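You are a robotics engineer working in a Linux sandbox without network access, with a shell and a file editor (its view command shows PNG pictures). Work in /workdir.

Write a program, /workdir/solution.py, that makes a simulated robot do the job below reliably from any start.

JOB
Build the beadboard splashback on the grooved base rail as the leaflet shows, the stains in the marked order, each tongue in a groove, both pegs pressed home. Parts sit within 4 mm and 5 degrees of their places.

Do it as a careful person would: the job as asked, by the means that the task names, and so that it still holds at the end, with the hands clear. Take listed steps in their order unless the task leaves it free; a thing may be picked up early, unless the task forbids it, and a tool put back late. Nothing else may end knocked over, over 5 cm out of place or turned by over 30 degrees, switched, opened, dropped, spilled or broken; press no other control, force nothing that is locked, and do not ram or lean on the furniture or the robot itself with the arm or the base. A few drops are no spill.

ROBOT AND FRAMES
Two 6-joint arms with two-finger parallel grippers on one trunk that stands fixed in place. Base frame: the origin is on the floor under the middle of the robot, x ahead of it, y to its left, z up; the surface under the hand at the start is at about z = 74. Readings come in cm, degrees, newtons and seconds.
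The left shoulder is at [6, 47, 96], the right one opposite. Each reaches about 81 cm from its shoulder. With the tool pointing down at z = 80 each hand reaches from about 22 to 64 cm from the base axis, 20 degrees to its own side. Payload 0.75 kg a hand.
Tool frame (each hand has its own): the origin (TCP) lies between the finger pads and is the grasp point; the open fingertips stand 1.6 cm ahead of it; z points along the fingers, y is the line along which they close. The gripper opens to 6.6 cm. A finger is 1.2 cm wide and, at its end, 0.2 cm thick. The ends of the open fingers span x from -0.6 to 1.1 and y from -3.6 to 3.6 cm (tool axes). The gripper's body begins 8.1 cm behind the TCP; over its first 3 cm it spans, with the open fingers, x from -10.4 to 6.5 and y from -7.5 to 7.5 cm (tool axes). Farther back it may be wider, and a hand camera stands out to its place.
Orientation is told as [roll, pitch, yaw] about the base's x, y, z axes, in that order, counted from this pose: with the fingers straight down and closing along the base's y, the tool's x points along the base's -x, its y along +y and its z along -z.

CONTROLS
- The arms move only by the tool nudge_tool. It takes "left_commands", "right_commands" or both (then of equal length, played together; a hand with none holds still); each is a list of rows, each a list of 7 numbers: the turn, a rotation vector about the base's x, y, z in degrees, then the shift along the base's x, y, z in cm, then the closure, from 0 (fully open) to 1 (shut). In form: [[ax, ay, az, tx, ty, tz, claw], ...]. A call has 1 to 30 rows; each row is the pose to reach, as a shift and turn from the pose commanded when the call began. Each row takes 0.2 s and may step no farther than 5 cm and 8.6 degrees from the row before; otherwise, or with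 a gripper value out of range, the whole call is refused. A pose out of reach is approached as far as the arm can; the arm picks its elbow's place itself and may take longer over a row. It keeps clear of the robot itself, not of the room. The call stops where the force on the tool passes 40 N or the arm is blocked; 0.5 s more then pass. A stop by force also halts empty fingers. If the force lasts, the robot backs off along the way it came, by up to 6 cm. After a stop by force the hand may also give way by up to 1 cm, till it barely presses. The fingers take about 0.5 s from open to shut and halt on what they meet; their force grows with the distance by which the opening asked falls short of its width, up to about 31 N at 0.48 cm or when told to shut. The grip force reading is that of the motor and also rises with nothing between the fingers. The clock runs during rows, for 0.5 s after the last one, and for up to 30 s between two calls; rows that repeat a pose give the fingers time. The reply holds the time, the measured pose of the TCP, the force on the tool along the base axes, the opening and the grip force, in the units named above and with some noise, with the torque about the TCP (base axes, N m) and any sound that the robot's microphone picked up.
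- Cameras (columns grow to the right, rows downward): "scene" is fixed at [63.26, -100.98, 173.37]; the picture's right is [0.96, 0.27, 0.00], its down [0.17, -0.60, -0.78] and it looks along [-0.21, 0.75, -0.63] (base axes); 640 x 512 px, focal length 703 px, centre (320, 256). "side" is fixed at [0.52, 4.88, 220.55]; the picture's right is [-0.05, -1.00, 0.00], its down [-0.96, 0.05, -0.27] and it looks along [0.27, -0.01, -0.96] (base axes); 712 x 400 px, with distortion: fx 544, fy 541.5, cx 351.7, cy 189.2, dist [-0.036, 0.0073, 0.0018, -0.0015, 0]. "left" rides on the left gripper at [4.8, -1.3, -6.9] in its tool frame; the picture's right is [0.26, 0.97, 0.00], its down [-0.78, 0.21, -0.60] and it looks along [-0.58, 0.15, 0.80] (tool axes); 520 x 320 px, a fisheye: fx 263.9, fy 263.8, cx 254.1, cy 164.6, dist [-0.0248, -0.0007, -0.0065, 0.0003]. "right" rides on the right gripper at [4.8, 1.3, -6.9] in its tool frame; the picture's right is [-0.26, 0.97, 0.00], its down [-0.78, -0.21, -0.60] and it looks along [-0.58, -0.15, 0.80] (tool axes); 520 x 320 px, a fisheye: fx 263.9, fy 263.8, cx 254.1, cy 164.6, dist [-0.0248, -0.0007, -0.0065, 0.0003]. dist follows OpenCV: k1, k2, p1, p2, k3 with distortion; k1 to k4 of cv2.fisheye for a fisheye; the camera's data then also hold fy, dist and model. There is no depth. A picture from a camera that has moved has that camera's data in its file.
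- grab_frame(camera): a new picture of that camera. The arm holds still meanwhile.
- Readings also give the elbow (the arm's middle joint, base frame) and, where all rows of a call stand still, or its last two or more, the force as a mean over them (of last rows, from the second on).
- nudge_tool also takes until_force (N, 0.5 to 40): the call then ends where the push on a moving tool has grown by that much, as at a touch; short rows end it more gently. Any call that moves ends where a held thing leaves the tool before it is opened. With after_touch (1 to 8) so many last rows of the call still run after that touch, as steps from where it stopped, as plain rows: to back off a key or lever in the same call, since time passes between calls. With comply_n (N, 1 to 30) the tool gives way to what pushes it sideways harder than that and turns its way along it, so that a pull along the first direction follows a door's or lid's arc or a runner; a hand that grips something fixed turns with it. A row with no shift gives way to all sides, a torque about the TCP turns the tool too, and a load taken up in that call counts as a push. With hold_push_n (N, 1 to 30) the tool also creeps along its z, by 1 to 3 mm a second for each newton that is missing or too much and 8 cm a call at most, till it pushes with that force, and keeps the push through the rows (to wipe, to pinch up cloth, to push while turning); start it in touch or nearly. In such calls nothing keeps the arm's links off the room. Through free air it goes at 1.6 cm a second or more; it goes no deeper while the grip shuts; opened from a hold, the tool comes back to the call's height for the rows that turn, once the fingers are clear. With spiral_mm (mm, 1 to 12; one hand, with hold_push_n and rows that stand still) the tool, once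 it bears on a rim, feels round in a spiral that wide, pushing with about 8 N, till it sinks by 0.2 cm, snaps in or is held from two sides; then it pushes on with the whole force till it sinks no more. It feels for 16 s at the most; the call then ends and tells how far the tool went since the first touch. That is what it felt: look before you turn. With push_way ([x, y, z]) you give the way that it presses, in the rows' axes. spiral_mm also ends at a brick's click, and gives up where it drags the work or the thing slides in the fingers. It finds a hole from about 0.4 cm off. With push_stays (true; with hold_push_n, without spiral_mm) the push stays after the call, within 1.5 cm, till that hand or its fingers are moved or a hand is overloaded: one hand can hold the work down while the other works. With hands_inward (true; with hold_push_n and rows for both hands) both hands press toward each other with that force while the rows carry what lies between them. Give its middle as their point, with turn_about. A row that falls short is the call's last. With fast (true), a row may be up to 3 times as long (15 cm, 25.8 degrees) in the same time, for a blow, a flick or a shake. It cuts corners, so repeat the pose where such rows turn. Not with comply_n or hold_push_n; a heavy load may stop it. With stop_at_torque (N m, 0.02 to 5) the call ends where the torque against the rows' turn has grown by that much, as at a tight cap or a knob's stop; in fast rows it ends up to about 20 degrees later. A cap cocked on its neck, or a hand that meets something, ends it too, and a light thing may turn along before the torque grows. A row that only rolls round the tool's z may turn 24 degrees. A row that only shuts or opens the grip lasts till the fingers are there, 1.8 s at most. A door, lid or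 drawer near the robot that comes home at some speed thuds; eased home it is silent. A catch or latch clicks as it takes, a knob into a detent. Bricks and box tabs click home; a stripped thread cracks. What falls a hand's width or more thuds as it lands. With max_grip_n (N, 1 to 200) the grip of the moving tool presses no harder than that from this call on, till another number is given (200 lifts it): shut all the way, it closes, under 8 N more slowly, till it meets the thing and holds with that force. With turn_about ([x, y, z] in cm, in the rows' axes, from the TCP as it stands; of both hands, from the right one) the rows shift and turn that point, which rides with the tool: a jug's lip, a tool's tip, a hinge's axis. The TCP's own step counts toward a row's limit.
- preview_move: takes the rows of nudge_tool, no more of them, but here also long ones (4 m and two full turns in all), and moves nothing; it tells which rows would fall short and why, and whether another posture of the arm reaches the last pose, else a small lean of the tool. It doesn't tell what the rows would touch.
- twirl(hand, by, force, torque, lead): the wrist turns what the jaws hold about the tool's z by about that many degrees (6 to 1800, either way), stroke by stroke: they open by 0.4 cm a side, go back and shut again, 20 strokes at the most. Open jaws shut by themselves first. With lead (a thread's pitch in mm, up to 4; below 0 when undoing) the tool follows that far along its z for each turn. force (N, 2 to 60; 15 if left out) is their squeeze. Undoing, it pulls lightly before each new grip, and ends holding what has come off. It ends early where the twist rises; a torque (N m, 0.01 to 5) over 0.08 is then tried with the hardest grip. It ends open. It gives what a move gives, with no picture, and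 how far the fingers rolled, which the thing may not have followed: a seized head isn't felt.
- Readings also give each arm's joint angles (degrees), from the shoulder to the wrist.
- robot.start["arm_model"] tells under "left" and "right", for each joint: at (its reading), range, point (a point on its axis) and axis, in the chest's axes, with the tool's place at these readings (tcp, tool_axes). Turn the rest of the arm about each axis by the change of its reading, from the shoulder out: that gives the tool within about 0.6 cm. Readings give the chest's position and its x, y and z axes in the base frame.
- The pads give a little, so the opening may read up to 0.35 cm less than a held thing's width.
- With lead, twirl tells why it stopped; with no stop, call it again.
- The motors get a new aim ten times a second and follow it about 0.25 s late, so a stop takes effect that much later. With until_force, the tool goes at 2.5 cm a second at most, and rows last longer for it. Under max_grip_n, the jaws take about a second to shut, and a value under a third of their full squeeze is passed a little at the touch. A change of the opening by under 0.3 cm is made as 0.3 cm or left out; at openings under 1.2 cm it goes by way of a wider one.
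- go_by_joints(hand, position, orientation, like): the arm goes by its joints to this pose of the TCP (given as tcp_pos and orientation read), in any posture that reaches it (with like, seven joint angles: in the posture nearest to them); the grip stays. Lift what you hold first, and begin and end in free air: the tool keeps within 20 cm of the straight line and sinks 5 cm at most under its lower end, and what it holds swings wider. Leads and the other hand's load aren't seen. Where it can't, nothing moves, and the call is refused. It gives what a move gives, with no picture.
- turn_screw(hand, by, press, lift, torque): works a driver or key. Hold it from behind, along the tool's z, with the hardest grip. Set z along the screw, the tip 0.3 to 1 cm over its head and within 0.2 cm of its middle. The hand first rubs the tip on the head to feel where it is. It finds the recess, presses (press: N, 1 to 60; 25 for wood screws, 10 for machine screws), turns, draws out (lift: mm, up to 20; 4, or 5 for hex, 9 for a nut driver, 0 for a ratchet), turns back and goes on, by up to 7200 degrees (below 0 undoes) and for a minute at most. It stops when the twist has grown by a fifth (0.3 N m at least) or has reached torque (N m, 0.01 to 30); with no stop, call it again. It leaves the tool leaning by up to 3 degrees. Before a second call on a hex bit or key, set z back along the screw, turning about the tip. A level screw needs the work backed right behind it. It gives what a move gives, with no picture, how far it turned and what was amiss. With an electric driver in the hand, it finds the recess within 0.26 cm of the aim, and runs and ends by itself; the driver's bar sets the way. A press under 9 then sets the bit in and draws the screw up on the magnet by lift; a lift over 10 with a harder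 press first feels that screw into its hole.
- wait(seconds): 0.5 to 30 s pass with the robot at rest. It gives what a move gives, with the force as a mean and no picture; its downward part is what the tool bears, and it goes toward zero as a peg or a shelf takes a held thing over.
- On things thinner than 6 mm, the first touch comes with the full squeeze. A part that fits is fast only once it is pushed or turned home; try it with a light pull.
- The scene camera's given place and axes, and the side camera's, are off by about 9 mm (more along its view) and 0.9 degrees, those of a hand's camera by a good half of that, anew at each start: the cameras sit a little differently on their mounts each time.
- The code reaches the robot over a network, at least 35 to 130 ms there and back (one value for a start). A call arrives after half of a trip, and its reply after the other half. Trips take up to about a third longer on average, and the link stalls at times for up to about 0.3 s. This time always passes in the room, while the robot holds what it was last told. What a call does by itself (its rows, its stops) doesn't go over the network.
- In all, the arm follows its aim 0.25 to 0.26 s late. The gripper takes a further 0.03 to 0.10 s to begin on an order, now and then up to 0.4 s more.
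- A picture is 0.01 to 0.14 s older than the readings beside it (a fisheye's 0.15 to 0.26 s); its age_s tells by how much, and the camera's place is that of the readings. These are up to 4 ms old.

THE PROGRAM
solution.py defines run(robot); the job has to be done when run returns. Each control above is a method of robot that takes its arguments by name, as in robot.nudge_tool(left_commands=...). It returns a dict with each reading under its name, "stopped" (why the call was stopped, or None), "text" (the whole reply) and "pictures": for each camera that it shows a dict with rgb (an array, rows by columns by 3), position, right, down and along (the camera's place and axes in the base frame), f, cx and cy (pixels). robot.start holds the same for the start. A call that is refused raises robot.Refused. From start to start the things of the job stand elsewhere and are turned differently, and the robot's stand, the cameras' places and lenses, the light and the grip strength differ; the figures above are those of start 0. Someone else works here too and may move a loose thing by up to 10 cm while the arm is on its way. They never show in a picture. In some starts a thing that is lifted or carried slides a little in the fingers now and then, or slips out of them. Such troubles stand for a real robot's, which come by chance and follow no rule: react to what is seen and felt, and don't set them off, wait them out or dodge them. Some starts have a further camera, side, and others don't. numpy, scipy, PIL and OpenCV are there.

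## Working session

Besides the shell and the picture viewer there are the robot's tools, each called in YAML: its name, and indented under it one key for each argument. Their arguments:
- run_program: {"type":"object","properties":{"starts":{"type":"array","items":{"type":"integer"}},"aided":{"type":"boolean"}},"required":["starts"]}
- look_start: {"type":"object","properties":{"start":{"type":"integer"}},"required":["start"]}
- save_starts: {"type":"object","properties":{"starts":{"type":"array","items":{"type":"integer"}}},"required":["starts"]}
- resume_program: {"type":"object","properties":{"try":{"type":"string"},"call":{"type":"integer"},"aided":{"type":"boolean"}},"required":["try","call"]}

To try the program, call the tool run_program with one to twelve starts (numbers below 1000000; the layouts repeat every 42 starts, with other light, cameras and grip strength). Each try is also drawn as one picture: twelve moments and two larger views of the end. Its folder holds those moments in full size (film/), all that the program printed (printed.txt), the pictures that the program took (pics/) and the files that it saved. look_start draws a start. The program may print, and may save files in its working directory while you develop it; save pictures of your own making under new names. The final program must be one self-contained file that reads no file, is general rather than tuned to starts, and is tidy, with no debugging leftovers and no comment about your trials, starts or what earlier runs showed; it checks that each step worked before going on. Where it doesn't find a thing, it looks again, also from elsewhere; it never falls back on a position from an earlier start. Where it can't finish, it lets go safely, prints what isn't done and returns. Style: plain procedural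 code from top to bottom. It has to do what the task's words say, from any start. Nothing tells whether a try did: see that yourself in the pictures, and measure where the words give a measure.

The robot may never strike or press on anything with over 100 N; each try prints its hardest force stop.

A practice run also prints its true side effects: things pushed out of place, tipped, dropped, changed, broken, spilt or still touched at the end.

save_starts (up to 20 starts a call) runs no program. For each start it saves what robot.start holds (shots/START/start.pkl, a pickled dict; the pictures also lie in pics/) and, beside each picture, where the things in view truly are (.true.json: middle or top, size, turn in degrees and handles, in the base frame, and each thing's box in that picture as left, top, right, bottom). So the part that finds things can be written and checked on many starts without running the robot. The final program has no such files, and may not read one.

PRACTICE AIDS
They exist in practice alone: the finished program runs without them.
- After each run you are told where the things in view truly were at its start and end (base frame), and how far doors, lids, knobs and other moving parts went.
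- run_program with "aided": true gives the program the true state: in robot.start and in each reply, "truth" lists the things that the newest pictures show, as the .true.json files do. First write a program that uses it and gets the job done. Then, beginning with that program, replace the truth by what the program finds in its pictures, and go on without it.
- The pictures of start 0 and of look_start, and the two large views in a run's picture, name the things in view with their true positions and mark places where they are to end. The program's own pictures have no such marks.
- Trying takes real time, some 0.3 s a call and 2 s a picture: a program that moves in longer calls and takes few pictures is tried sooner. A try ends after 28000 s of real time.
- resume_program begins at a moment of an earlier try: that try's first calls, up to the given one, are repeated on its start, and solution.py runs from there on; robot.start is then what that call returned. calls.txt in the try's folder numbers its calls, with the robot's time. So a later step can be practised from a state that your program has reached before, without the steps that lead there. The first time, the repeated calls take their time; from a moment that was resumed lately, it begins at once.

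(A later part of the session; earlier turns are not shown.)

```bash
cd /workdir; cat src/pb_fit.py
```

```text
# ---------------------------------------------------------------- putting parts in

def off_place(T, goal):
    """How far T is from goal: sideways, in height, and in degrees."""
    v = gap(T, goal)
    return norm(v[:2]), v[2], norm(v[3:]) / DEG


def watch(arm, target, distance=24.0):
    """A picture by the other hand's camera of what this arm works on."""
    return look_at(other(arm), target, (0.5 * arm.side, -0.9, 0.4), distance, arm.held)


def follow(arms, way, allowed=0.6):
    """Takes the held thing along a way in, and tells whether nothing held it back by more than is allowed."""
    for T in way[-2::-1]:
        reply = move_thing(arms, T, 0.45, touching=True)
        if reply["stopped"] or max(gap(tool_pose(arm) @ arm.grip, T)[2] for arm in arms) > allowed:
            return False
    return True


def hold_over(arm, way):
    """Takes the held thing to the start of its way in, once both cameras have shown how it sits in the fingers."""
    carry_to(arm, way[-1])
    own = take_shot(arm)
    if not measure_grip([arm], [own, watch(arm, arm.held.T[:3, 3] - 3 * UP)]):
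        raise Setback(f"the cameras do not show the {arm.held.kind} in the hand")
    move_thing([arm], way[-1])


def lower_in(arm, way, where="panel"):
    """Brings the held thing in along the way, under the other hand's camera, and lets go of it once it stands."""
    thing = arm.held
    for aside in (0, 0, 0.17, -0.17, 0.35, -0.35):
        hold_over(arm, way)
        follow([arm], shift(*aside * state.fixture.T[:3, 1]) @ way)
        measure_grip([arm], [take_shot(other(arm))])
        sideways, height, turn = off_place(thing.T, way[0])
        if height < 1.0 and sideways < 1.2 and turn < 8:
            let_go([arm], where)
            return
        straight([arm], [shift(z=way[-1, 2, 3] - thing.T[2, 3]) @ aimed_pose(arm)], 0.7)
    raise Setback(f"the {thing.kind} does not go in")


def standing_doubts(thing, seat):
    """How a part that stands in a seat may lean or be shifted."""
    foot = seat @ shift(z=thing.shape.boxes[:, 0, 2].min())
    return [spread_about(foot, (size, 0.05, 0.5 * size), (3 * size, 4 * size, size), thing) for size in (0.25, 0.8)]


def fit_at_seat(shots, thing, seat):
    """Fits a part that should stand at the seat to the pictures, and tells how well it fits: 0 if they do not show it there."""
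    share = refit(shots, thing, standing_doubts(thing, seat))
    wood = np.concatenate([shot.wood[cover(shot, [thing], -0.1) & (shot.usable > 0)] for shot in shots])
    return share if off_place(thing.T, seat)[1] > -0.5 and (share > 0.75 or wood.sum() > 0.55 * wood.size) else 0.0


def inspect(thing, goal, shots):
    """Finds in the pictures how a part stands that should be at goal, and tells how far it is from there."""
    if not fit_at_seat(shots, thing, goal):
        thing.T, thing.where = goal, "lost"
        raise Setback(f"the {thing.kind} is not to be seen in its place")
    return off_place(thing.T, goal)


def make_way(arm, tools):
    """Takes the other arm aside if it stands near any of these poses of the tool."""
    path = solve(arm, tools)
    if (clearance(arm, path, arm.width, body_of(other(arm))) < clearance(arm, path, arm.width, [])).any():
        rest(other(arm))


def come_up(arm, T, way, run_up):
    """Takes the shut fingertips along way till they are just short of the pose T, and tells by how much they stay behind."""
    start, end = shift(*-run_up * way) @ T, shift(*-0.8 * way) @ T
    set_fingers([arm], 0)
    make_way(arm, between(start, shift(*2 * way) @ T))
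    travel(arm, solve(arm, start))
    straight([arm], [end], 0.7, touching=True)
    return gap(end, tool_pose(arm))[:3] @ way


def press_down(thing, point, force):
    """Presses straight down on a level face of the thing, which is to end at point; returns the arm that did."""
    arm, T, cost = choose_poke(shift(*point) @ spin(0, np.pi), (0.6, 0.6), 0, (0, 15, 30, 45), 3, obstacles(thing))
    if np.isinf(cost):
        raise Setback(f"no fingertip reaches the {thing.kind}")
    come_up(arm, T, -UP, 3)
    for share in (0.4, 0.7, 1, 1):
        u = solve(arm, shift(z=max(gap(tool_pose(arm), T)[2] - 0.4, 0)) @ T)
        wrench = -share * force * np.r_[UP, np.cross(1.6 * T[:3, 2], UP)]
        if glide([arm], [[u + wrench @ jacobian(arm, u) / STIFFNESS]], 0.4, touching=True)["stopped"]:
            break
    straight([arm], [shift(z=3) @ T])
    return arm


def rub_in(arm, T, way, press, rub):
    """Presses the fingertips along way to press cm beyond the pose T, while they rub to and fro by rub."""
    depths = np.linspace(-0.8, press, 29)[1:]
    sways = np.sin(np.arange(28) * np.pi / 4) * (depths > 0)
    path = solve(arm, np.array([shift(*depth * way + sway * rub) @ T for depth, sway in zip(depths, sways)]))
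    send([arm], [path[np.isfinite(strain(path))]], True)


def stands_in_mortise(post, goal):
    sideways, height, turn = off_place(post.T, goal)
    return post.where == "panel" and sideways < 0.4 and height < 0.3 and turn < 3


def stand_post(post, side):
    """Stands a post in its mortise; the second one leans out as it goes in, to take the last tongue from below."""
    goal = in_panel(side * POST_X, 0, POST_Z)
    if not stands_in_mortise(post, goal):
        stations = ((0, -0.2, 0), (0, 2.4, 0), (0, 3.9, 0), (0, 6.5, 0)) if side < 0 else (
            (0, -0.2, 0), (0, 1, 0), (-0.1, 2.1, 0), (0, 2.2, 6), (0, 3.9, 6), (1.0, 6.5, 6))
        way = np.array([goal @ shift(x, 0, height - 8.85) @ spin(1, lean * DEG) @ shift(z=8.85) for x, height, lean in stations])
        arm, way = fetch(post, make_plan(post, [way], [0]))
        lower_in(arm, way)
        post.T = goal
        inspect(post, goal, [take_shot(other(arm))])
    if not stands_in_mortise(post, goal):
        raise Setback(f"the {post.kind} does not stand upright in its mortise")
    post.T = goal


def stands_in_slot(board):
    T = inv(state.fixture.T) @ board.T
    return board.where == "panel" and abs(T[1, 3]) < 0.7 and T[2, 3] < SLOT_FLOOR + 8.9 and min(T[0, 0], abs(T[2, 2])) > 0.98


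def push_board(board, goal, press, rub):
    """Pushes a board along the slot, low on its tongue, to goal or as near as one arm reaches; returns that arm."""
    along = goal[:3, 0]
    space = max(gap(board.T, goal)[:3] @ along, 0)
    for short in np.arange(0, max(space - 1, 0.1), 2):
        end, run_up = goal @ shift(short), space - short + 1.7
        face = end @ shift(2.4, 0, RAIL_TOP - SLOT_FLOOR - 6.3) @ spin(1, -np.pi / 2)
        pushed = Record(T=end @ shift(-1.0), shape=board.shape)
        arm, T, cost = choose_poke(face, (1.2, 0.25), 0.7, (0, 20, 35, 50, 65, 80, 95), run_up, obstacles(board) + [pushed])
        if np.isfinite(cost):
            behind = come_up(arm, T, -along, run_up)
            if behind < 1.5 and not short:
                rub_in(arm, T, -along, press, rub * goal[:3, 1])
            behind = max(gap(T, tool_pose(arm))[:3] @ -along, 0)
            board.T = end @ shift(behind)
            straight([arm], [shift(*(behind + 2.5) * along) @ T])
            if behind > 2:
                raise Setback("a board jams in the slot")
            return arm
    raise Setback("no fingertip reaches the board")


def set_board(board, index):
    """Stands the board in the rail's slot, clear of the last one, and pushes it onto that one's tongue."""
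    goal = in_panel(board_x(index), 0, SLOT_FLOOR + 8)
    if not stands_in_slot(board):
        gaps = [1.4] + [space for space in (3, 6, 10, 15) if board_x(index) + space < 21.5]
        ways = [np.array([goal @ shift(space + x, 0, height) for x, height in ((0, -0.1), (0, 0.9), (0, 2.3), (1, 5))])
                for space in gaps]
        lower_in(*fetch(board, make_plan(board, ways, 0.15 * np.array(gaps))))
    for press, rub, allowed in ((2.4, 0.5, 0.18), (2.8, 0.8, 0.22), (3.2, 0.4, 0.27)):
        arm = push_board(board, goal, press, rub)
        sideways, height, turn = inspect(board, goal, [look_at(arm, board.T[:3, 3], (0.1, -1, 0.45), 22, board)])
        if sideways < allowed and height < 0.3 and turn < 2:
            board.T = goal
            return
    if board.has_fallen and sideways > 0.35:
        board.T = board.T @ spin(2, np.pi)
        raise Setback("a board that has fallen seems to stand the wrong way round")
    raise Setback("a board does not go onto the tongue")


def cap_grasps(cap, way, things):
    """A grasp near its own end of the cap for each arm, for taking it along the way, and their cost."""
    grasps, total = [], 0
    for arm in state.arms:
        end = spin(2, np.pi * (arm.side * way[0, 1, 0] < 0))
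        choice = [Record(**{**vars(g), "G": end @ g.G}) for g in CAP_END_GRASPS]
        costs = handling_costs(arm, cap, choice, way, things) + handling_costs(arm, cap, choice, way[:-3:-1], things)
        grasps.append(choice[costs.argmin()])
        total += costs.min()
    return grasps, total


def cap_way(T):
    """The cap's poses from T, straight up and over the panel, down to its place."""
    goal = in_panel(0, 0, CAP_TOP - 1.1)
    goal = goal @ spin(2, np.pi * (T[:3, 0] @ goal[:3, 0] < 0))
    over = shift(z=3.5) @ goal
    up = shift(z=over[2, 3] - T[2, 3]) @ T
    return np.r_[between(T, up, 6), between(up, over, 6), [goal]]


def take_cap(cap):
    """Picks the cap up with both hands; lays it ready first where it has to."""
    if cap.where == "hand" or np.isinf(cap_grasps(cap, cap_way(cap.T), obstacles(cap))[1]):
        park_cap(cap)
    grasps, cost = cap_grasps(cap, cap_way(cap.T), obstacles(cap))
    if np.isinf(cost):
        raise Setback("the hands cannot bring the cap to its place")
    for arm in state.arms:
        rest(arm)
    pick_up(state.arms, cap, grasps)


def lower_cap(cap):
    """Lowers the groove of the cap, held by both hands, over the posts and the boards."""
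    arms = state.arms
    over, goal = cap_way(cap.T)[-2:]
    move_thing(arms, shift(z=over[2, 3] - cap.T[2, 3]) @ cap.T, 2)
    for aside in (0, 0.15, -0.15, 0.3, -0.3):
        move_thing(arms, over, 1.5)
        refit([take_shot(arm) for arm in arms], cap, [spread_of(cap.T, (size, 0.15, size), (1, 2 * size, 0.3)) for size in (0.3, 0.8)])
        for arm in arms:
            arm.grip = inv(tool_pose(arm)) @ cap.T
        if follow(arms, shift(*aside * goal[:3, 1]) @ raised(goal, (-0.3, 0.3, 1.5, 3.5))):
            break
    move_thing(arms, goal, 0.4, touching=True)
    let_go(arms, "panel")
    cap.T = goal


def put_cap(cap):
    """Puts the cap on the posts and sees that it sits down on both."""
    if not all(arm.held for arm in state.arms):
        take_cap(cap)
    lower_cap(cap)
    goal = cap.T
    for _ in range(3):
        inspect(cap, goal, [look_at(arm, in_panel(-20 * arm.side, 0, CAP_TOP)[:3, 3], (-0.3 * arm.side, -1, 0.4), 20, cap)
                            for arm in state.arms])
        ends = apply(cap.T, [(-20, 0, 1.1), (20, 0, 1.1)])
        if ends[:, 2].max() < TABLE + CAP_TOP + 0.25 and off_place(cap.T, goal)[0] < 0.35:
            return
        press_down(cap, ends[ends[:, 2].argmax()], 18)
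    raise Setback("the cap does not sit down on the posts")


PEG_TIP = (0, 0, -1.9)
PEG_TOUCHES = ((0.12, 0), (0.34, 0), (-0.08, 0), (0.22, 0.16), (0.22, -0.16), (0, 0.16), (0, -0.16), (0.55, 0), (-0.28, 0))


def arm_for(peg):
    return state.arms[things_of("peg")[1] is peg]


def hole_of(arm):
    return in_panel(-arm.side * POST_X, 0, CAP_TOP)


def insertions(arm):
    return [raised(hole_of(arm) @ roll, (0.5, 3.1)) for roll in ROLLS]


def peg_costs(arm, peg, things):
    """For each grasp of the head: what it takes the arm to bring the peg into its own hole."""
    return np.min([handling_costs(arm, peg, HEAD_GRASPS, way, things) for way in insertions(arm)], 0)


def take_peg(peg, arm):
    """Picks the peg up by its head so that the arm can set it; lays it ready first where it has to."""
    inserting = peg_costs(arm, peg, obstacles(peg))
    if (inserting + handling_costs(arm, peg, HEAD_GRASPS, raised(peg.T))).min() > 4:
        park_peg(peg)
    costs = inserting + handling_costs(arm, peg, HEAD_GRASPS, raised(peg.T))
    if np.isinf(costs.min()):
        raise Setback("no grasp brings the peg to its hole")
    rest(other(arm))
    pick_up([arm], peg, [HEAD_GRASPS[costs.argmin()]])


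def measure_peg(arm, shot):
    """Finds from the hand's own picture how the peg sits in the fingers, also if it has been turned far in them."""
    peg, fits = arm.held, []
    before = peg.T
    axis = before[:3, :3].T @ tool_pose(arm)[:3, 1]
    for turn in (0, -15, 15, -30, 30, -45, 45, -65, 65):
        peg.T = before @ shift(z=1.3) @ twist(np.r_[0, 0, 0, turn * DEG * axis]) @ shift(z=-1.3)
        doubt = spread_about(tool_pose(arm) @ shift(z=1), (0.2, 0.08, 0.2), (1.5, 5, 1), peg)
        fit = fit_outline([shot], peg, peg, doubt)
        fits.append((fit.share * min(fit.length / 30, 1), peg.T))
        if fits[-1][0] > 0.8:
            break
    share, peg.T = max(fits, key=lambda entry: entry[0])
    if share < 0.45:
        peg.T = before
        raise Setback("the camera does not show the peg in the hand")
    arm.grip = inv(tool_pose(arm)) @ peg.T


def sight_hole(peg, arm):
    """Holds the peg upright over the arm's own hole, and returns the pose in which it would be home in it."""
    for _ in range(4):
        arm, way = fetch(peg, make_plan(peg, insertions(arm), np.zeros(len(ROLLS)), [holding(arm)]))
        carry_to(arm, way[-1])
        measure_peg(arm, take_shot(arm))
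        if off_place(peg.T, way[-1])[2] < 6:
            break
    shots = []
    for aside in (-2.5, 2.5):
        move_thing([arm], shift(*aside * tool_pose(arm)[:3, 1] * (1, 1, 0)) @ way[-1])
        shots.append(take_shot(arm))
    for shot in shots:
        shot.T = true_links(arm, shot.joints)[-1] @ camera_mount(arm)
    return pose(way[0, :3, :3], find_hole(shots, hole_of(arm)) - 0.7 * UP)


def steady_at(arm, T):
    """Brings the held peg's tip exactly to where it is at the pose T, always from the same side; returns the aim for that."""
    aim, side = T, 0.5 * tool_pose(arm)[:3, 1] * (1, 1, 0)
    for _ in range(5):
        for offset in (side + UP, 0.4 * UP, 0 * UP):
            move_thing([arm], shift(*offset) @ aim, 0.5, touching=True)
        miss = apply(arm.held.T, PEG_TIP) - apply(T, PEG_TIP)
        if norm(miss[:2]) < 0.05:
            break
        aim = shift(*-0.8 * miss) @ aim
    return aim


def start_peg(peg, arm):
    """Sets the held peg into the arm's own hole; feels for it with light touches along the camera's line of sight."""
    rest(other(arm))
    home = sight_hole(peg, arm)
    across = unit(tool_pose(arm)[:3, 1] * (1, 1, 0))
    for along, aside in PEG_TOUCHES:
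        spot = shift(*along * np.cross(across, UP) + aside * across) @ home
        aim = steady_at(arm, shift(z=2.9) @ spot)
        if follow([arm], raised(aim, (-1.5, -0.9, 0)), 0.35) or peg.T[2, 3] < home[2, 3] + 1.95:
            break
        move_thing([arm], shift(z=3.8) @ spot, 0.7)
        measure_peg(arm, take_shot(arm))
        if off_place(peg.T, home)[2] > 12:
            raise Setback("the peg has turned in the fingers")
    else:
        raise Setback("the peg misses its hole")
    let_go([arm], "panel")
    peg.T = shift(z=1.4) @ home


def set_peg(peg):
    """Sets the peg into its hole and presses it home."""
    arm = arm_for(peg)
    if peg.where == "table":
        take_peg(peg, arm)
    if peg.where == "hand":
        start_peg(peg, arm)
    home = shift(z=TABLE + CAP_TOP - 0.7 - peg.T[2, 3]) @ peg.T
    for force in (22, 26, 30):
        press_down(peg, apply(home, [0, 0, 1.9]), force)
        peg.T = home
        _, height, _ = inspect(peg, home, [look_at(arm, home[:3, 3] + UP, (0, -1, 0.2), 13, peg)])
        if height < 0.15:
            return
    raise Setback("a peg does not go home")


# ---------------------------------------------------------------- laying things ready

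def once_built(thing):
    """What will be in the way of handling the thing when the panel stands."""
    return [t for t in obstacles(thing) if t.where == "fixed" or (t.kind, t.where) == ("peg", "table")] + [
        Record(T=in_panel(0, 0, -2.3 * (thing.kind == "cap")), shape=SHAPES["panel"], kind="panel", where="panel")]


def as_lying(thing):
    return thing.T if thing.where == "table" and lies_flat(thing) else in_panel(0) @ RESTING[thing.kind][0]


def moved_to(T, places):
    """The poses of a thing that lies at T when it is moved to these places (x, y, degrees turned)."""
    poses = spin(2, places[:, 2] * DEG) @ pose(T[:3, :3])
    poses[:, :3, 3] = apply(state.fixture.T, np.c_[places[:, :2], np.full(len(places), T[2, 3] - TABLE)])
    return poses


def room_for(thing, poses, things):
    points = apply(poses, thing.shape.skin)
    return room(points, np.zeros(points.shape[1]), things)


def pick_costs(thing, things, at=None):
    """What it takes each arm (rows) to pick the thing up with each grasp, from where it lies or from the pose at."""
    way = raised(thing.T if at is None else at)
    return np.array([handling_costs(arm, thing, grasps_for(thing), way, things) for arm in state.arms])


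def put_on_table(arm, way):
    """Lowers the held thing along the way, lets go, and sees how it lies."""
    thing = arm.held
    move_thing([arm], way[0], 0.7, touching=True)
    let_go([arm], "table")
    thing.T = shift(z=-4.5) @ way[-1]
    if refit([take_shot(arm)], thing, lying_doubts(thing)) < 0.5:
        thing.where = "lost"
    if thing.where == "lost":
        search(thing)


def lay_down(thing, spots, costs, judge=None):
    """Moves a thing that lies on the table, or is held, to the best of these spots; judge adds to the cost of a spot.

    If a neighbour turns out to have been moved, the spot may be taken: the thing then goes back to where it lay.
    """
    way_back = raised(thing.T, (0.1, 2, 4.5)) if thing.where == "table" else None
    if thing.where == "hand":
        arm = holders()[0]
        grasps = [holding(arm)]
        moves = reach_costs(arm, grasps, spots)[None]
    else:
        make_room(thing)
        picks = pick_costs(thing, obstacles(thing))
        chosen = np.unique([k for row in picks for k in np.argsort(row)[:30] if np.isfinite(row[k])])
        grasps = [grasps_for(thing)[k] for k in chosen]
        moves = [row[chosen, None] + reach_costs(arm, grasps, spots) for arm, row in zip(state.arms, picks) if grasps]
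    if not grasps or not len(spots):
        raise Setback(f"the {thing.kind} cannot be laid ready")
    best = np.argsort(costs + np.min(moves, (0, 1)))[:50]
    extras = costs[best] + [judge(T) if judge else 0 for T in spots[best]]
    heights = np.array([0.1, 0.4, 0.9] if thing.kind == "peg" or thing.where == "hand" else [0.1])
    ways = [raised(T, (height, 2, 4.5)) for T in spots[best] for height in heights]
    arm, way = fetch(thing, make_plan(thing, ways, np.add.outer(extras, 6 * (heights - 0.1)).ravel(), grasps))
    carry_to(arm, way[-1])
    look_at(other(arm), way[0, :3, 3], (0, -0.3, 1), 27, thing)
    if any(not lost.stayed for lost in lost_things()):
        if way_back is not None:
            carry_to(arm, way_back[-1])
            put_on_table(arm, way_back)
        raise Setback("a thing on the table has been moved")
    put_on_table(arm, way)


def park_post(post, kept_free):
    """Lays a post near the table's front, clear of what is to be kept free."""
    lying = as_lying(post)
    askew = np.arctan2(lying[0, 2], lying[1, 2]) / DEG
    spots = moved_to(lying, grid(np.arange(-21, 22, 2), np.arange(-24, -17, 1.5), askew + np.array([-8, 0, 8, 172, 180, 188])))
    spots = spots[(room_for(post, spots, obstacles(post)) > 1) & (room_for(post, spots, kept_free) > 2.8)]
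    lay_down(post, spots, 0.1 * norm(spots[:, :3, 3] - post.T[:3, 3], axis=1))


def park_peg(peg, kept_free=()):
    """Lays the peg in front of the rail, if it can where the arm on its hole's side will take it."""
    spots = moved_to(as_lying(peg), grid(np.arange(-26, 27, 2), np.arange(-24, -7, 1.25), np.arange(0, 360, 30)))
    least = room_for(peg, spots, obstacles(peg) + list(kept_free))
    spots, least = spots[least > 1.3], least[least > 1.3]
    upright = [g for g in HEAD_GRASPS if g.G[1, 2] < -0.7 and abs(g.G[1, 1]) < 0.1 and g.G[2, 2] < -0.4]
    near_panel = np.maximum(0, 12 + apply(inv(state.fixture.T), spots[:, :3, 3])[:, 1])
    arm, later = arm_for(peg), once_built(peg)
    inserting = peg_costs(arm, peg, later)
    lay_down(peg, spots, np.minimum(reach_costs(arm, upright, spots).min(0), 4) + 0.4 * near_panel + AMPLE - least,
             lambda T: min((inserting + handling_costs(arm, peg, HEAD_GRASPS, raised(T), later)).min(), 5))


def crowding(cap, spots):
    """For each loose thing (rows), at which of these spots the cap would keep the fingers from it."""
    loose = [thing for thing in obstacles(cap) if thing.where == "table"]
    return loose, np.array([room_for(cap, spots, [thing]) < (1.3 if thing.kind == "peg" else 2.4)
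                            for thing in loose]).reshape(-1, len(spots))


def park_cap(cap):
    """Lays the cap in front of the rail, where both hands can take it beside the standing panel; clears that place first."""
    lying = as_lying(cap) @ spin(2, np.pi * (as_lying(cap)[:3, 0] @ cap.T[:3, 0] < 0))
    askew = gap(cap_way(lying)[-1], lying)[5] / DEG
    spots = moved_to(lying, grid((-3.4, -2, 0, 2, 3.4), np.arange(-15, -10, 1.0), askew + np.array([-3, 0, 3])))
    later = [thing for thing in once_built(cap) if thing.where != "table"]
    costs = np.array([min(cap_grasps(cap, cap_way(T), later)[1], 20) for T in spots])
    loose, crowded = crowding(cap, spots)
    best = np.argmin(costs + 2 * crowded.sum(0))
    for thing, in_the_way in zip(loose, crowded[:, best]):
        if in_the_way and cap.where == "table":
            attempt(park_peg if thing.kind == "peg" else park_post, thing, [Record(T=spots[best], shape=cap.shape)])
    free = room_for(cap, spots, obstacles(cap)) > 0.7
    lay_down(cap, spots[free], (costs + 10 * crowding(cap, spots)[1].sum(0))[free])


def drag_clear(thing):
    """Drags a lying thing, with the fingertips on its top, to the nearest spot at which a hand can take it."""
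    things, centre = obstacles(thing), thing.T[:3, 3]
    top = centre + (20 - first_hit(centre + 20 * UP, -UP[None], [thing])[0]) * UP
    here = apply(inv(state.fixture.T), centre) * (1, 1, 0)
    places = here + grid(np.arange(-24, 25, 3), np.arange(-12, 13, 3), [0])
    places = places[(abs(places[:, 0]) < 50) & (places[:, 1] > -22)]
    least = min(room_for(thing, thing.T[None], things)[0], 0.3) - 0.2
    for spot in moved_to(thing.T, places[np.argsort(norm(places - here, axis=1))]):
        move = spot[:3, 3] - centre
        if room_for(thing, between(thing.T, spot), things).min() < least or pick_costs(thing, things, spot).min() > 3:
            continue
        arm, T, cost = choose_poke(shift(*top) @ spin(0, np.pi), (2, 2), 0, (0, 20, 35, 50, 65), 3, things, (move / 2, move))
        if np.isfinite(cost):
            come_up(arm, T, -UP, 3)
            for offset in (-1.2 * UP, move + unit(move) - 1.2 * UP, move + unit(move) + 3 * UP):
                straight([arm], [shift(*offset) @ T], 0.7, touching=True)
            thing.T, thing.where = spot, "lost"
            return search(thing)
    raise Setback(f"the {thing.kind} lies where no hand can take it")


def make_room(thing):
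    """Where the fingers cannot get at a lying thing, moves the neighbour that is in the way, or drags the thing clear."""
    for neighbour in obstacles(thing):
        if (thing.where == neighbour.where == "table" and np.isinf(pick_costs(thing, obstacles(thing)).min())
                and np.isfinite(pick_costs(thing, obstacles(thing, neighbour)).min())):
            moves = grid(np.arange(-9, 10, 1.5), np.arange(-9, 10, 1.5), (-4, 0, 4))
            spots = moved_to(neighbour.T, moves + (inv(state.fixture.T) @ neighbour.T)[:3, 3] * (1, 1, 0))
            free = (room_for(neighbour, spots, obstacles(neighbour)) > 0.7) & (room_for(neighbour, spots, [thing]) > 2.8)
            lay_down(neighbour, spots[free], 0.2 * norm(moves[free], axis=1))
    if thing.where == "table" and thing.kind != "peg" and np.isinf(pick_costs(thing, obstacles(thing)).min()):
        drag_clear(thing)


def sweeps_for(peg, things):
    """Ways of an upright board that shift the peg toward where a hand can take it, and how poor each outcome is.

    The board's face or its grooved edge pushes the peg, or its tongue ploughs the peg aside, as from close by the rail.
    """
    x, y, _ = apply(inv(state.fixture.T), apply(peg.T, [0, 0, 0.5]))
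    strokes = []
    if abs(y) < 5.4 and abs(x) < 26:
        for way, slant in grid((-1, 1), (35, 45)):
            blade = spin(2, np.arctan2(-np.sign(y) * np.sin(slant * DEG), way * np.cos(slant * DEG))) @ shift(-2.4)
            ends = [shift(x + way * along, 2.55 * np.sign(y)) @ blade for along in (-3.3, 7.5)]
            strokes.append((*ends, (x + 3 * way, 7 * np.sign(y)), 5 if x * way > 17 else -3))
    for heading, length, aside, flip in grid(np.arange(0, 360, 20) * DEG, (4, 8), (-1, 0, 1), (-0.5, 0.5)):
        frame = shift(x, y) @ spin(2, heading)
        ends = [frame @ shift(along, aside) @ spin(2, flip * np.pi) for along in (-3.8, length - 1.6)]
        strokes.append((*ends, apply(frame, [length, 0, 0])[:2], 0.5 * abs(aside)))
    for heading, length in grid(np.arange(0, 360, 15) * DEG, (5, 9)):
        frame = shift(x, y) @ spin(2, heading)
        ends = [frame @ shift(along) @ spin(2, np.pi) for along in (-5.2, length - 3.4)]
        strokes.append((*ends, apply(frame, [length, 0, 0])[:2], 4))
    for heading, side, beyond in grid(np.arange(0, 360, 15) * DEG, (-1, 1), (1.1, 2)):
        frame = shift(x, y) @ spin(2, heading)
        ends = [frame @ shift(along, -side * beyond) @ spin(2, -side * 45 * DEG) @ shift(-2.4) for along in (-2.3, 7.5)]
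        strokes.append((*ends, apply(frame, [3, 3 * side, 0])[:2], 2.5 - 0.5 * beyond))
    ways, costs = [], []
    for start, end, (x, y), cost in strokes:
        start, end = (in_panel(0, 0, 8.35) @ T for T in (start, end))
        way = np.array([shift(z=5.5) @ end, end, start, shift(z=5.5) @ start])
        swept = apply(between(start, end, 2), SHAPES["board"].skin)
        if room(swept, np.zeros(swept.shape[1]), things).min() > 0.1:
            spot = in_panel(x, y, 0.8)[:3, 3]
            far = min(norm((spot - arm.shoulder)[:2]) for arm in state.arms)
            free = 3 + room(spot[None, None], np.array([3.0]), things)[0]
            ways.append(way)
            costs.append(cost + 0.6 * max(far - 60, 0) + 1.2 * max(5.5 - free, 0) + 3 * max(-22 - y, 0))
    if not ways:
        raise GiveUp("a peg lies where it cannot be swept from")
    best = np.argsort(costs)[:16]
    return [ways[k] for k in best], np.array(costs)[best] - min(costs)


def sweep_peg(board, peg):
    """Sweeps a peg that no hand can take with a board's lower end, stroke by stroke, till one can."""
    for _ in range(12):
        if pick_costs(peg, obstacles(peg, board)).min() < 4:
            return
        arm, way = fetch(board, make_plan(board, *sweeps_for(peg, obstacles(peg, board))))
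        hold_over(arm, way)
        make_way(arm, way @ inv(arm.grip))
        for T in way[-2::-1]:
            move_thing([arm], T, 0.5, touching=True)
        peg.T, peg.where = way[1], "lost"
        search(peg)
    raise GiveUp("a peg lies where no hand can take it")


def rack_again(board):
    """Puts the board back into a rack: leaning, one corner first, which then finds the end of the slot."""
    if board.where == "rack":
        return
    stations = ((0, 0, 0), (0, 1.2, 0), (0.3, 2.0, 4), (0.3, 1.9, 10), (-0.7, 1.9, 10), (-0.7, 3.2, 10), (-0.7, 5, 10))
    ways = [np.array([slot @ shift(end * (2.4 + x), 0, height - 8) @ spin(1, end * lean * DEG) @ shift(-2.4 * end, 0, 8)
                      for x, height, lean in stations]) for slot in free_slots() for end in (-1, 1)]
    arm, way = fetch(board, make_plan(board, ways, np.zeros(len(ways))))
    lower_in(arm, way, "rack")
    board.T = way[0]


def set_aside(thing):
    """Frees the hand: a board goes back into a rack, anything else onto a clear spot of the table."""
    if thing.kind == "board":
        return rack_again(thing)
    places = grid(np.arange(-24, 25, 3), np.arange(-23, -7, 2), np.arange(0, 360, 15))
    spots = np.concatenate([moved_to(in_panel(0) @ resting, places) for resting in RESTING[thing.kind]])
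    least = room_for(thing, spots, obstacles(thing))
    lay_down(thing, spots[least > 1], AMPLE - least[least > 1])


def put_down(arms):
    """Lowers what the hands hold till it rests on something, and lets go."""
    thing = arms[0].held
    poses = raised(thing.T, -np.arange(0, 60, 0.2))
    rests = (room_for(thing, poses, obstacles(thing)) < 0) | (apply(poses, thing.shape.skin)[..., 2].min(1) < TABLE)
    move_thing(arms, poses[rests.argmax()], touching=True)
    let_go(arms, "lost")
```

```bash
cd /workdir; cat src/pc_main.py src/pa_handle.py
```

```text
# ---------------------------------------------------------------- the job

TRIES = 10


def look_closely(thing, toward):
    """A close picture of a lying thing from the side that toward (in the base's axes) points to."""
    shot = look_at(nearer_arm(thing.T[:3, 3]), thing.T[:3, 3], state.fixture.T[:3, :3].T @ toward, 18, thing)
    confirm([shot], thing, lying_doubts(thing))
    return shot


def settle_groove(thing):
    """Looks for the groove in the narrow sides of a lying post or board, turns its pose to suit, and tells if it saw one."""
    front = -np.sign(thing.T[:3, 0] @ (1, 0, -2))
    shades = {}
    for side in (front, -front):
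        shades[side] = groove_shade(look_closely(thing, side * thing.T[:3, 0] + 1.1 * UP), thing, side)
        if shades[side] > (0.5 if thing.kind == "board" else 0.15):
            break
    thing.T = thing.T @ spin(2, np.pi * (max(shades, key=shades.get) > 0))
    return max(shades.values()) > 0.15


def settle_tongue(post):
    """Turns the pose of the lying tongued post so that the tongue is on the side where pictures from above show it."""
    along = post.T[:3, 2]
    turn_to_fit([look_closely(post, UP + slant * along) for slant in (-0.5, 0.1)], post, lying_doubts(post)[0])


def seats_under(thing):
    """The places in the racks and the panel, close to where the thing was last, in which it may have come to stand."""
    x = (inv(state.fixture.T) @ thing.T)[0, 3]
    turned = spin(2, np.pi * (thing.T[:3, 0] @ state.fixture.T[:3, 0] < 0))
    free = board_x(sum(board.where == "panel" for board in things_of("board")))
    end = np.sign(x) * POST_X
    places = {"board": [(np.clip(x, free, 21), 0, SLOT_FLOOR + 8)], "cap": [(0, 0, CAP_TOP - 1.1)],
              "peg": [(end, 0, CAP_TOP - 0.7), (end, 0, CAP_TOP + 0.7)]}.get(thing.kind, [(end, 0, POST_Z)])
    seats = [(in_panel(*place), "panel") for place in places] + [(T, "rack") for T in free_slots() if thing.kind == "board"]
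    return [(T @ turned, where) for T, where in seats if norm((T - thing.T)[:2, 3]) < 3 and thing.T[2, 2] > 0.9]


def search(thing):
    """Finds a lost thing: standing or lying around where it was last seen, else anywhere on the table."""
    last, below = thing.T, thing.T[:3, 3] * (1, 1, 0) + TABLE * UP
    arm = nearer_arm(below)
    for seat, thing.where in seats_under(thing):
        thing.T, distance = seat, 14 if thing.kind == "peg" else 22
        shots = [look_at(arm, seat[:3, 3], (aside, -1, 0.7), distance, thing) for aside in (-0.4, 0.4)]
        if fit_at_seat(shots, thing, seat) > 0.55:
            return
    thing.T, thing.where = last, "lost"
    rest(other(arm))
    shots = [look_at(arm, below, toward, 30) for toward in ((-0.6, -0.3, 1), (0.6, -0.3, 1), (0, 0.3, 1))]
    if not find_on_table(shots, thing, True) and not find_on_table(shots + look_over_table(), thing, True):
        raise Setback(f"the {thing.kind} is nowhere to be seen")
    thing.stayed = norm(thing.T[:2, 3] - below[:2]) < 0.5
    thing.has_fallen |= last[2, 3] > TABLE + 4
    if thing.kind in ("grooved post", "board"):
        settle_groove(thing)
    if thing.kind == "tongued post":
        settle_tongue(thing)


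def release_slipped():
    """Where a grip has given way: counts its thing as lost, and takes the opened hands up and away from it."""
    arms = holders()
    if any(abs(arm.width - arm.grasp.thickness + 0.1) > 0.5 for arm in arms):
        arms[0].held.where = "lost"
        for arm in arms:
            arm.held = None
        set_fingers(arms, arms[0].grasp.opening)
        straight(arms, [shift(z=3) @ aimed_pose(arm) @ BACK_OFF[2] for arm in arms], touching=True)


def recover(afresh):
    """After a setback: finds what is lost, and takes the free hands aside; if afresh, a held thing is put down first."""
    release_slipped()
    for lost in lost_things():
        search(lost)
    for arm in state.arms:
        if not arm.held:
            rest(arm)
    if afresh and len(holders()) == 1:
        set_aside(holders()[0].held)


def attempt(action, thing, *details):
    """Does one step of the job with a thing, beginning it anew after a setback."""
    for tried in range(TRIES):
        try:
            if tried or lost_things():
                recover(afresh=tried % 3 == 2)
            result = action(thing, *details)
            for arm in state.arms:
                arm.failed_at.clear()
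            return result
        except (Setback, ValueError, state.robot.Refused) as setback:
            reason = str(setback)
            for arm in state.arms:
                arm.failed_at.append(arm.joints)
            if thing.where == "table":
                thing.where = "lost"
    raise GiveUp(reason)


def take_stock():
    """Finds everything on the table, and returns the stains that the rail's marks ask for."""
    pictures = state.robot.start["pictures"]
    find_fixture([pictures[name] for name in ("scene", "side") if name in pictures])
    shots = survey()
    for place, score in likely_places(table_map(shots), "leaflet", 1):
        add_thing("leaflet", place @ spin(0, -30 * DEG), "fixed")
    for kind in ("cap", "grooved post", "grooved post", "peg", "peg"):
        find_on_table(shots, add_thing(kind, in_panel(0, -12), "lost"))
    marks = match_stains(shots)
    posts = sorted(things_of("grooved post"), key=lambda post: post.T[1, 3])
    tongued = next((mate for post, mate in zip(posts, posts[::-1]) if attempt(settle_groove, post)), None)
    if tongued is None:
        raise GiveUp("neither post shows a groove")
    tongued.kind, tongued.shape = "tongued post", SHAPES["tongued post"]
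    attempt(settle_tongue, tongued)
    return marks


def next_board(stain, index):
    """The board of this stain that is handiest for this place: from the rack on its side, from the front."""
    boards = [board for board in things_of("board") if board.where == "rack" and board.stain == stain]
    if not boards:
        raise GiveUp(f"there is no {stain} board left")
    return min(boards, key=lambda board: abs(board.T[1, 3] - in_panel(board_x(index))[1, 3]) + board.T[0, 3])


def ready_cap(cap):
    """Brings the cap to the front of the rail, if the standing panel would keep the hands from it."""
    if cap.where == "hand" or cap_grasps(cap, cap_way(cap.T), once_built(cap))[1] > 8:
        park_cap(cap)


def ready_peg(peg):
    """Brings the peg to the front of the rail, if the standing panel would keep the hands from it."""
    lying = peg.where == "table"
    if lying and pick_costs(peg, once_built(peg)).min() < 1.5 and (inv(state.fixture.T) @ peg.T)[1, 3] < 0:
        return
    if lying and pick_costs(peg, obstacles(peg)).min() >= 4:
        board = min((each for each in things_of("board") if each.where == "rack"),
                    key=lambda each: abs(each.T[1, 3] - 3 * peg.T[1, 3]) + 2 * each.T[0, 3])
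        attempt(sweep_peg, board, peg)
        if board.where != "rack":
            attempt(rack_again, board)
    park_peg(peg)


def build(open_steps):
    """Builds the splashback in the leaflet's order, striking each step off the list once it is checked."""
    marks = take_stock()
    cap = things_of("cap")[0]
    state.things.sort(key=lambda thing: -thing.T[1, 3])
    attempt(ready_cap, cap)
    for peg in sorted(things_of("peg"), key=lambda each: abs(each.T[1, 3] - state.fixture.T[1, 3])):
        attempt(ready_peg, peg)
    attempt(stand_post, things_of("tongued post")[0], -1)
    open_steps.pop(0)
    for index, stain in enumerate(marks):
        attempt(set_board, next_board(stain, index), index)
        open_steps.pop(0)
    attempt(stand_post, things_of("grooved post")[0], 1)
    open_steps.pop(0)
    attempt(put_cap, cap)
    open_steps.pop(0)
    for peg in things_of("peg"):
        attempt(set_peg, peg)
        open_steps.pop(0)


def free_hands():
    """Puts down whatever is still held: in a proper place if that can be done, else straight below."""
    try:
        release_slipped()
        if len(holders()) == 1:
            set_aside(holders()[0].held)
    finally:
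        if holders():
            put_down(holders())


def as_far_as_possible(action, *details):
    """Does something, and returns what kept it from being finished, if anything did."""
    try:
        action(*details)
    except Exception as reason:
        return str(reason) or type(reason).__name__
    return None


def run(robot):
    state.robot = robot
    state.things = []
    state.arms = [make_arm(robot.start, name) for name in ("left", "right")]
    for arm in state.arms:
        begin_calibration(arm, robot.start["pictures"][arm.name])
    open_steps = ["left post", *(f"board {n + 1}" for n in range(BOARD_COUNT)), "right post", "cap", "left peg", "right peg"]
    reason = as_far_as_possible(build, open_steps)
    print(f"Not done: {', '.join(open_steps)} ({reason})." if reason else "The splashback is built.")
    as_far_as_possible(free_hands)
    as_far_as_possible(set_fingers, state.arms, OPENING)
    for arm in state.arms:
        if as_far_as_possible(rest, arm):
            print(f"The {arm.name} arm could not be taken aside.")
# ---------------------------------------------------------------- picking up and handing over

def refit(shots, thing, doubts, enough=0.8):
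    """Fits the thing to the pictures, with ever wider doubts about its pose, and tells how well the best one fits."""
    before, best = thing.T, (0.3, thing.T)
    for doubt in doubts:
        thing.T = before
        share = fit_outline(shots, thing, thing, doubt).share
        if share > best[0] + 0.05:
            best = (share, thing.T)
        if share > enough:
            break
    thing.T = best[1]
    return best[0] if best[1] is not before else 0.0


def turn_to_fit(shots, post, doubt):
    """Fits the tongued post with its tongue on either side, keeps the better, and tells whether that is the other side."""
    fits = []
    for T in (post.T, post.T @ shift(0.2) @ spin(2, np.pi)):
        post.T = T
        fits.append((fit_outline(shots, post, post, doubt).share, post.T))
    turned = fits[1][0] > fits[0][0]
    post.T = fits[int(turned)][1]
    return turned


def confirm(shots, thing, doubts):
    """Fits the thing to the pictures once more; it is a setback if it, or anything else, has left its place on the table."""
    if thing.where != "lost" and refit(shots, thing, doubts) < 0.55 and thing.where == "table" and not thing.stayed:
        thing.where = "lost"
    if lost_things() and thing.where != "hand":
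        raise Setback(f"the {lost_things()[0].kind} is no longer where it was")


def seat_in_fingers(arm, thing, grasp):
    """Notes that the arm holds the thing, squared up and centred by the pads."""
    now = inv(tool_pose(arm)) @ thing.T
    closing = grasp.G[:3, 1].round() if thing.kind == "board" else grasp.G[:3, 1]
    now = twist(np.r_[0, 0, 0, np.cross(now[:3, :3] @ closing, [0, 1, 0])]) @ now
    now[1, 3] = inv(grasp.G)[1, 3]
    arm.held, arm.grip, arm.grasp, thing.where = thing, now, grasp, "hand"
    thing.T = tool_pose(arm) @ arm.grip


def holders():
    return [arm for arm in state.arms if arm.held]


def holding(arm):
    """The grasp with which the arm truly holds its thing."""
    return Record(**{**vars(arm.grasp), "G": inv(arm.grip)})


def close_on(arms, thing, grasps, doubts):
    """Comes up to the thing, looks at it once more, and grips it."""
    for arm, grasp in zip(arms, grasps):
        set_fingers([arm], min(arm.opening, grasp.opening))
        travel(arm, solve(arm, thing.T @ grasp.G @ BACK_OFF[-1]))
        set_fingers([arm], grasp.opening)
    confirm([take_shot(arm) for arm in arms], thing, doubts)
    straight(arms, [thing.T @ grasp.G @ BACK_OFF[-2] for grasp in grasps], 1.5)
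    straight(arms, [thing.T @ grasp.G for grasp in grasps], 0.7)
    if thing.kind == "peg":
        touch_table(arms[0])
    set_fingers(arms, 0)
    if any(not -0.3 < arm.width - grasp.thickness < 0.3 for arm, grasp in zip(arms, grasps)):
        back_off(arms, grasps[0].opening)
        if thing.where != "hand":
            thing.where = "lost"
        raise Setback(f"the fingers missed the {thing.kind}")
    seen = thing.T
    for arm, grasp in zip(arms, grasps):
        below_table = min(gap(tool_pose(arm), seen @ grasp.G)[2], 0) * (thing.kind == "peg")
        thing.T = shift(z=below_table) @ seen
        seat_in_fingers(arm, thing, grasp)


def back_off(arms, opening):
    """Opens the fingers and draws them back."""
    for arm in arms:
        arm.held = None
    set_fingers(arms, opening)
    straight(arms, [aimed_pose(arm) @ BACK_OFF[-1] for arm in arms], 1.5)


def let_go(arms, where):
    arms[0].held.where = where
    back_off(arms, arms[0].grasp.opening)


def lies_flat(thing):
    return abs(thing.T[2, :3]).max() > np.cos(2 * DEG) and thing.T[2, 3] < TABLE + 2


def lying_doubts(thing):
    """How a thing may lie on the table otherwise than thought: a little, or having been shifted."""
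    if not lies_flat(thing):
        return [spread_of(thing.T, (size, size, size), (4 * size, 4 * size, 8 * size)) for size in (0.25, 0.8)]
    turn = 10 if thing.kind == "peg" else 3
    return [spread_of(np.eye(4), (size, size, 0.02), (0.1, 0.1, turn * (size + 0.3))) for size in (0.3, 1.0)]


def pick_up(arms, thing, grasps):
    standing = [spread_of(np.eye(4), (0.2, 0.2, 0.02), (0.7, 0.7, 1))]
    close_on(arms, thing, grasps, lying_doubts(thing) if thing.where == "table" else standing)
    straight(arms, [shift(z=4.5) @ aimed_pose(arm) for arm in arms], 1.2)


def grip_doubts(arm):
    """How the thing may sit otherwise than thought: a little, or having slid."""
    sizes = ((0.15, 5), (0.3, 16)) if arm.held.kind == "peg" else ((0.25, 2), (0.6, 6), (1.2, 14))
    return [spread_about(tool_pose(arm) @ shift(z=1), (slide, 0.05, slide), (0.5, turn, 1), arm.held) for slide, turn in sizes]


def measure_grip(arms, shots):
    """Finds from pictures how the thing sits in the fingers, and tells whether they showed it."""
    thing = arms[0].held
    share = refit(shots, thing, grip_doubts(arms[0]))
    if share < 0.7 and len(shots) > 1 and thing.kind in UPRIGHTS:
        slide_to_fit(shots, thing)
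    for arm in arms:
        arm.grip = inv(tool_pose(arm)) @ thing.T
    return share > 0


def choose_meeting(giver, plan, level, to_beat):
    """The taker's grasp and the giver's joint readings for a handover, with at most level more to follow; or None."""
    thing, taker, held = giver.held, other(giver), holding(giver)
    allow_handovers(plan, level)
    costs = handover_costs(giver, held, reach_costs(giver, [held], MEETINGS)[0], plan, level, 0.2)
    costs[costs >= to_beat] = np.inf
    costs += 0.05 * np.argsort(np.argsort(costs, 1), 1)
    for best in np.argsort(costs, axis=None)[:min(600, np.isfinite(costs).sum())]:
        g, m = np.unravel_index(best, costs.shape)
        grasp, meeting = plan.grasps[g], MEETINGS[m]
        giving, taking = solve(giver, meeting @ held.G @ BACK_OFF), solve(taker, meeting @ grasp.G @ BACK_OFF)
        if not np.isfinite(strain(np.r_[giving, taking])).all():
            continue
        posed = Record(**{**vars(giver), "joints": giving[0]})
        if (free_way(giver, giving[:1]).min() > 2 and clearance(giver, giving, OPENING, obstacles(thing)).min() > 2
                and clearance(taker, taking, grasp.opening, obstacles(thing) + body_of(posed)).min() > 0.3):
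            return grasp, giving[0]
    return None


def hand_over(giver, grasp, joints):
    """Holds the thing out at these joint readings; the other hand looks at it from the side, and takes it with this grasp."""
    thing, taker = giver.held, other(giver)
    rest(taker)
    travel(giver, joints)
    own = take_shot(giver)
    side = tool_pose(giver)[:3, 1]
    side *= np.sign(side @ (taker.shoulder + 20 * UP - thing.T[:3, 3]))
    measure_grip([giver], [own, look_at(taker, thing.T[:3, 3], side @ state.fixture.T[:3, :3], 22, thing)])
    close_on([taker], thing, [grasp], grip_doubts(giver)[:1])
    back_off([giver], giver.grasp.opening)
    rest(giver)


def fetch(thing, plan):
    """Gets the thing into a hand that can bring it in; returns that arm and the best way in for it."""
    if thing.where != "hand":
        make_room(thing)
        arm, grasp = choose_pick(thing, plan)
        rest(other(arm))
        pick_up([arm], thing, [grasp])
    for left in range(plan.levels)[::-1]:
        arm = holders()[0]
        costs = way_costs(arm, thing, [holding(arm)], plan)
        meeting = choose_meeting(arm, plan, left - 1, costs.min() - 1) if left and costs.min() > 5 else None
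        if meeting is None:
            break
        hand_over(arm, *meeting)
    if np.isinf(costs.min()):
        raise Setback(f"the {thing.kind} cannot be brought in as it is held")
    return arm, plan.ways[costs.argmin()]


def carry_to(arm, T):
    travel(arm, solve(arm, T @ inv(arm.grip)))


def move_thing(arms, T, pace=1.0, touching=False):
    return straight(arms, [T @ inv(arm.grip) for arm in arms], pace, touching)
```

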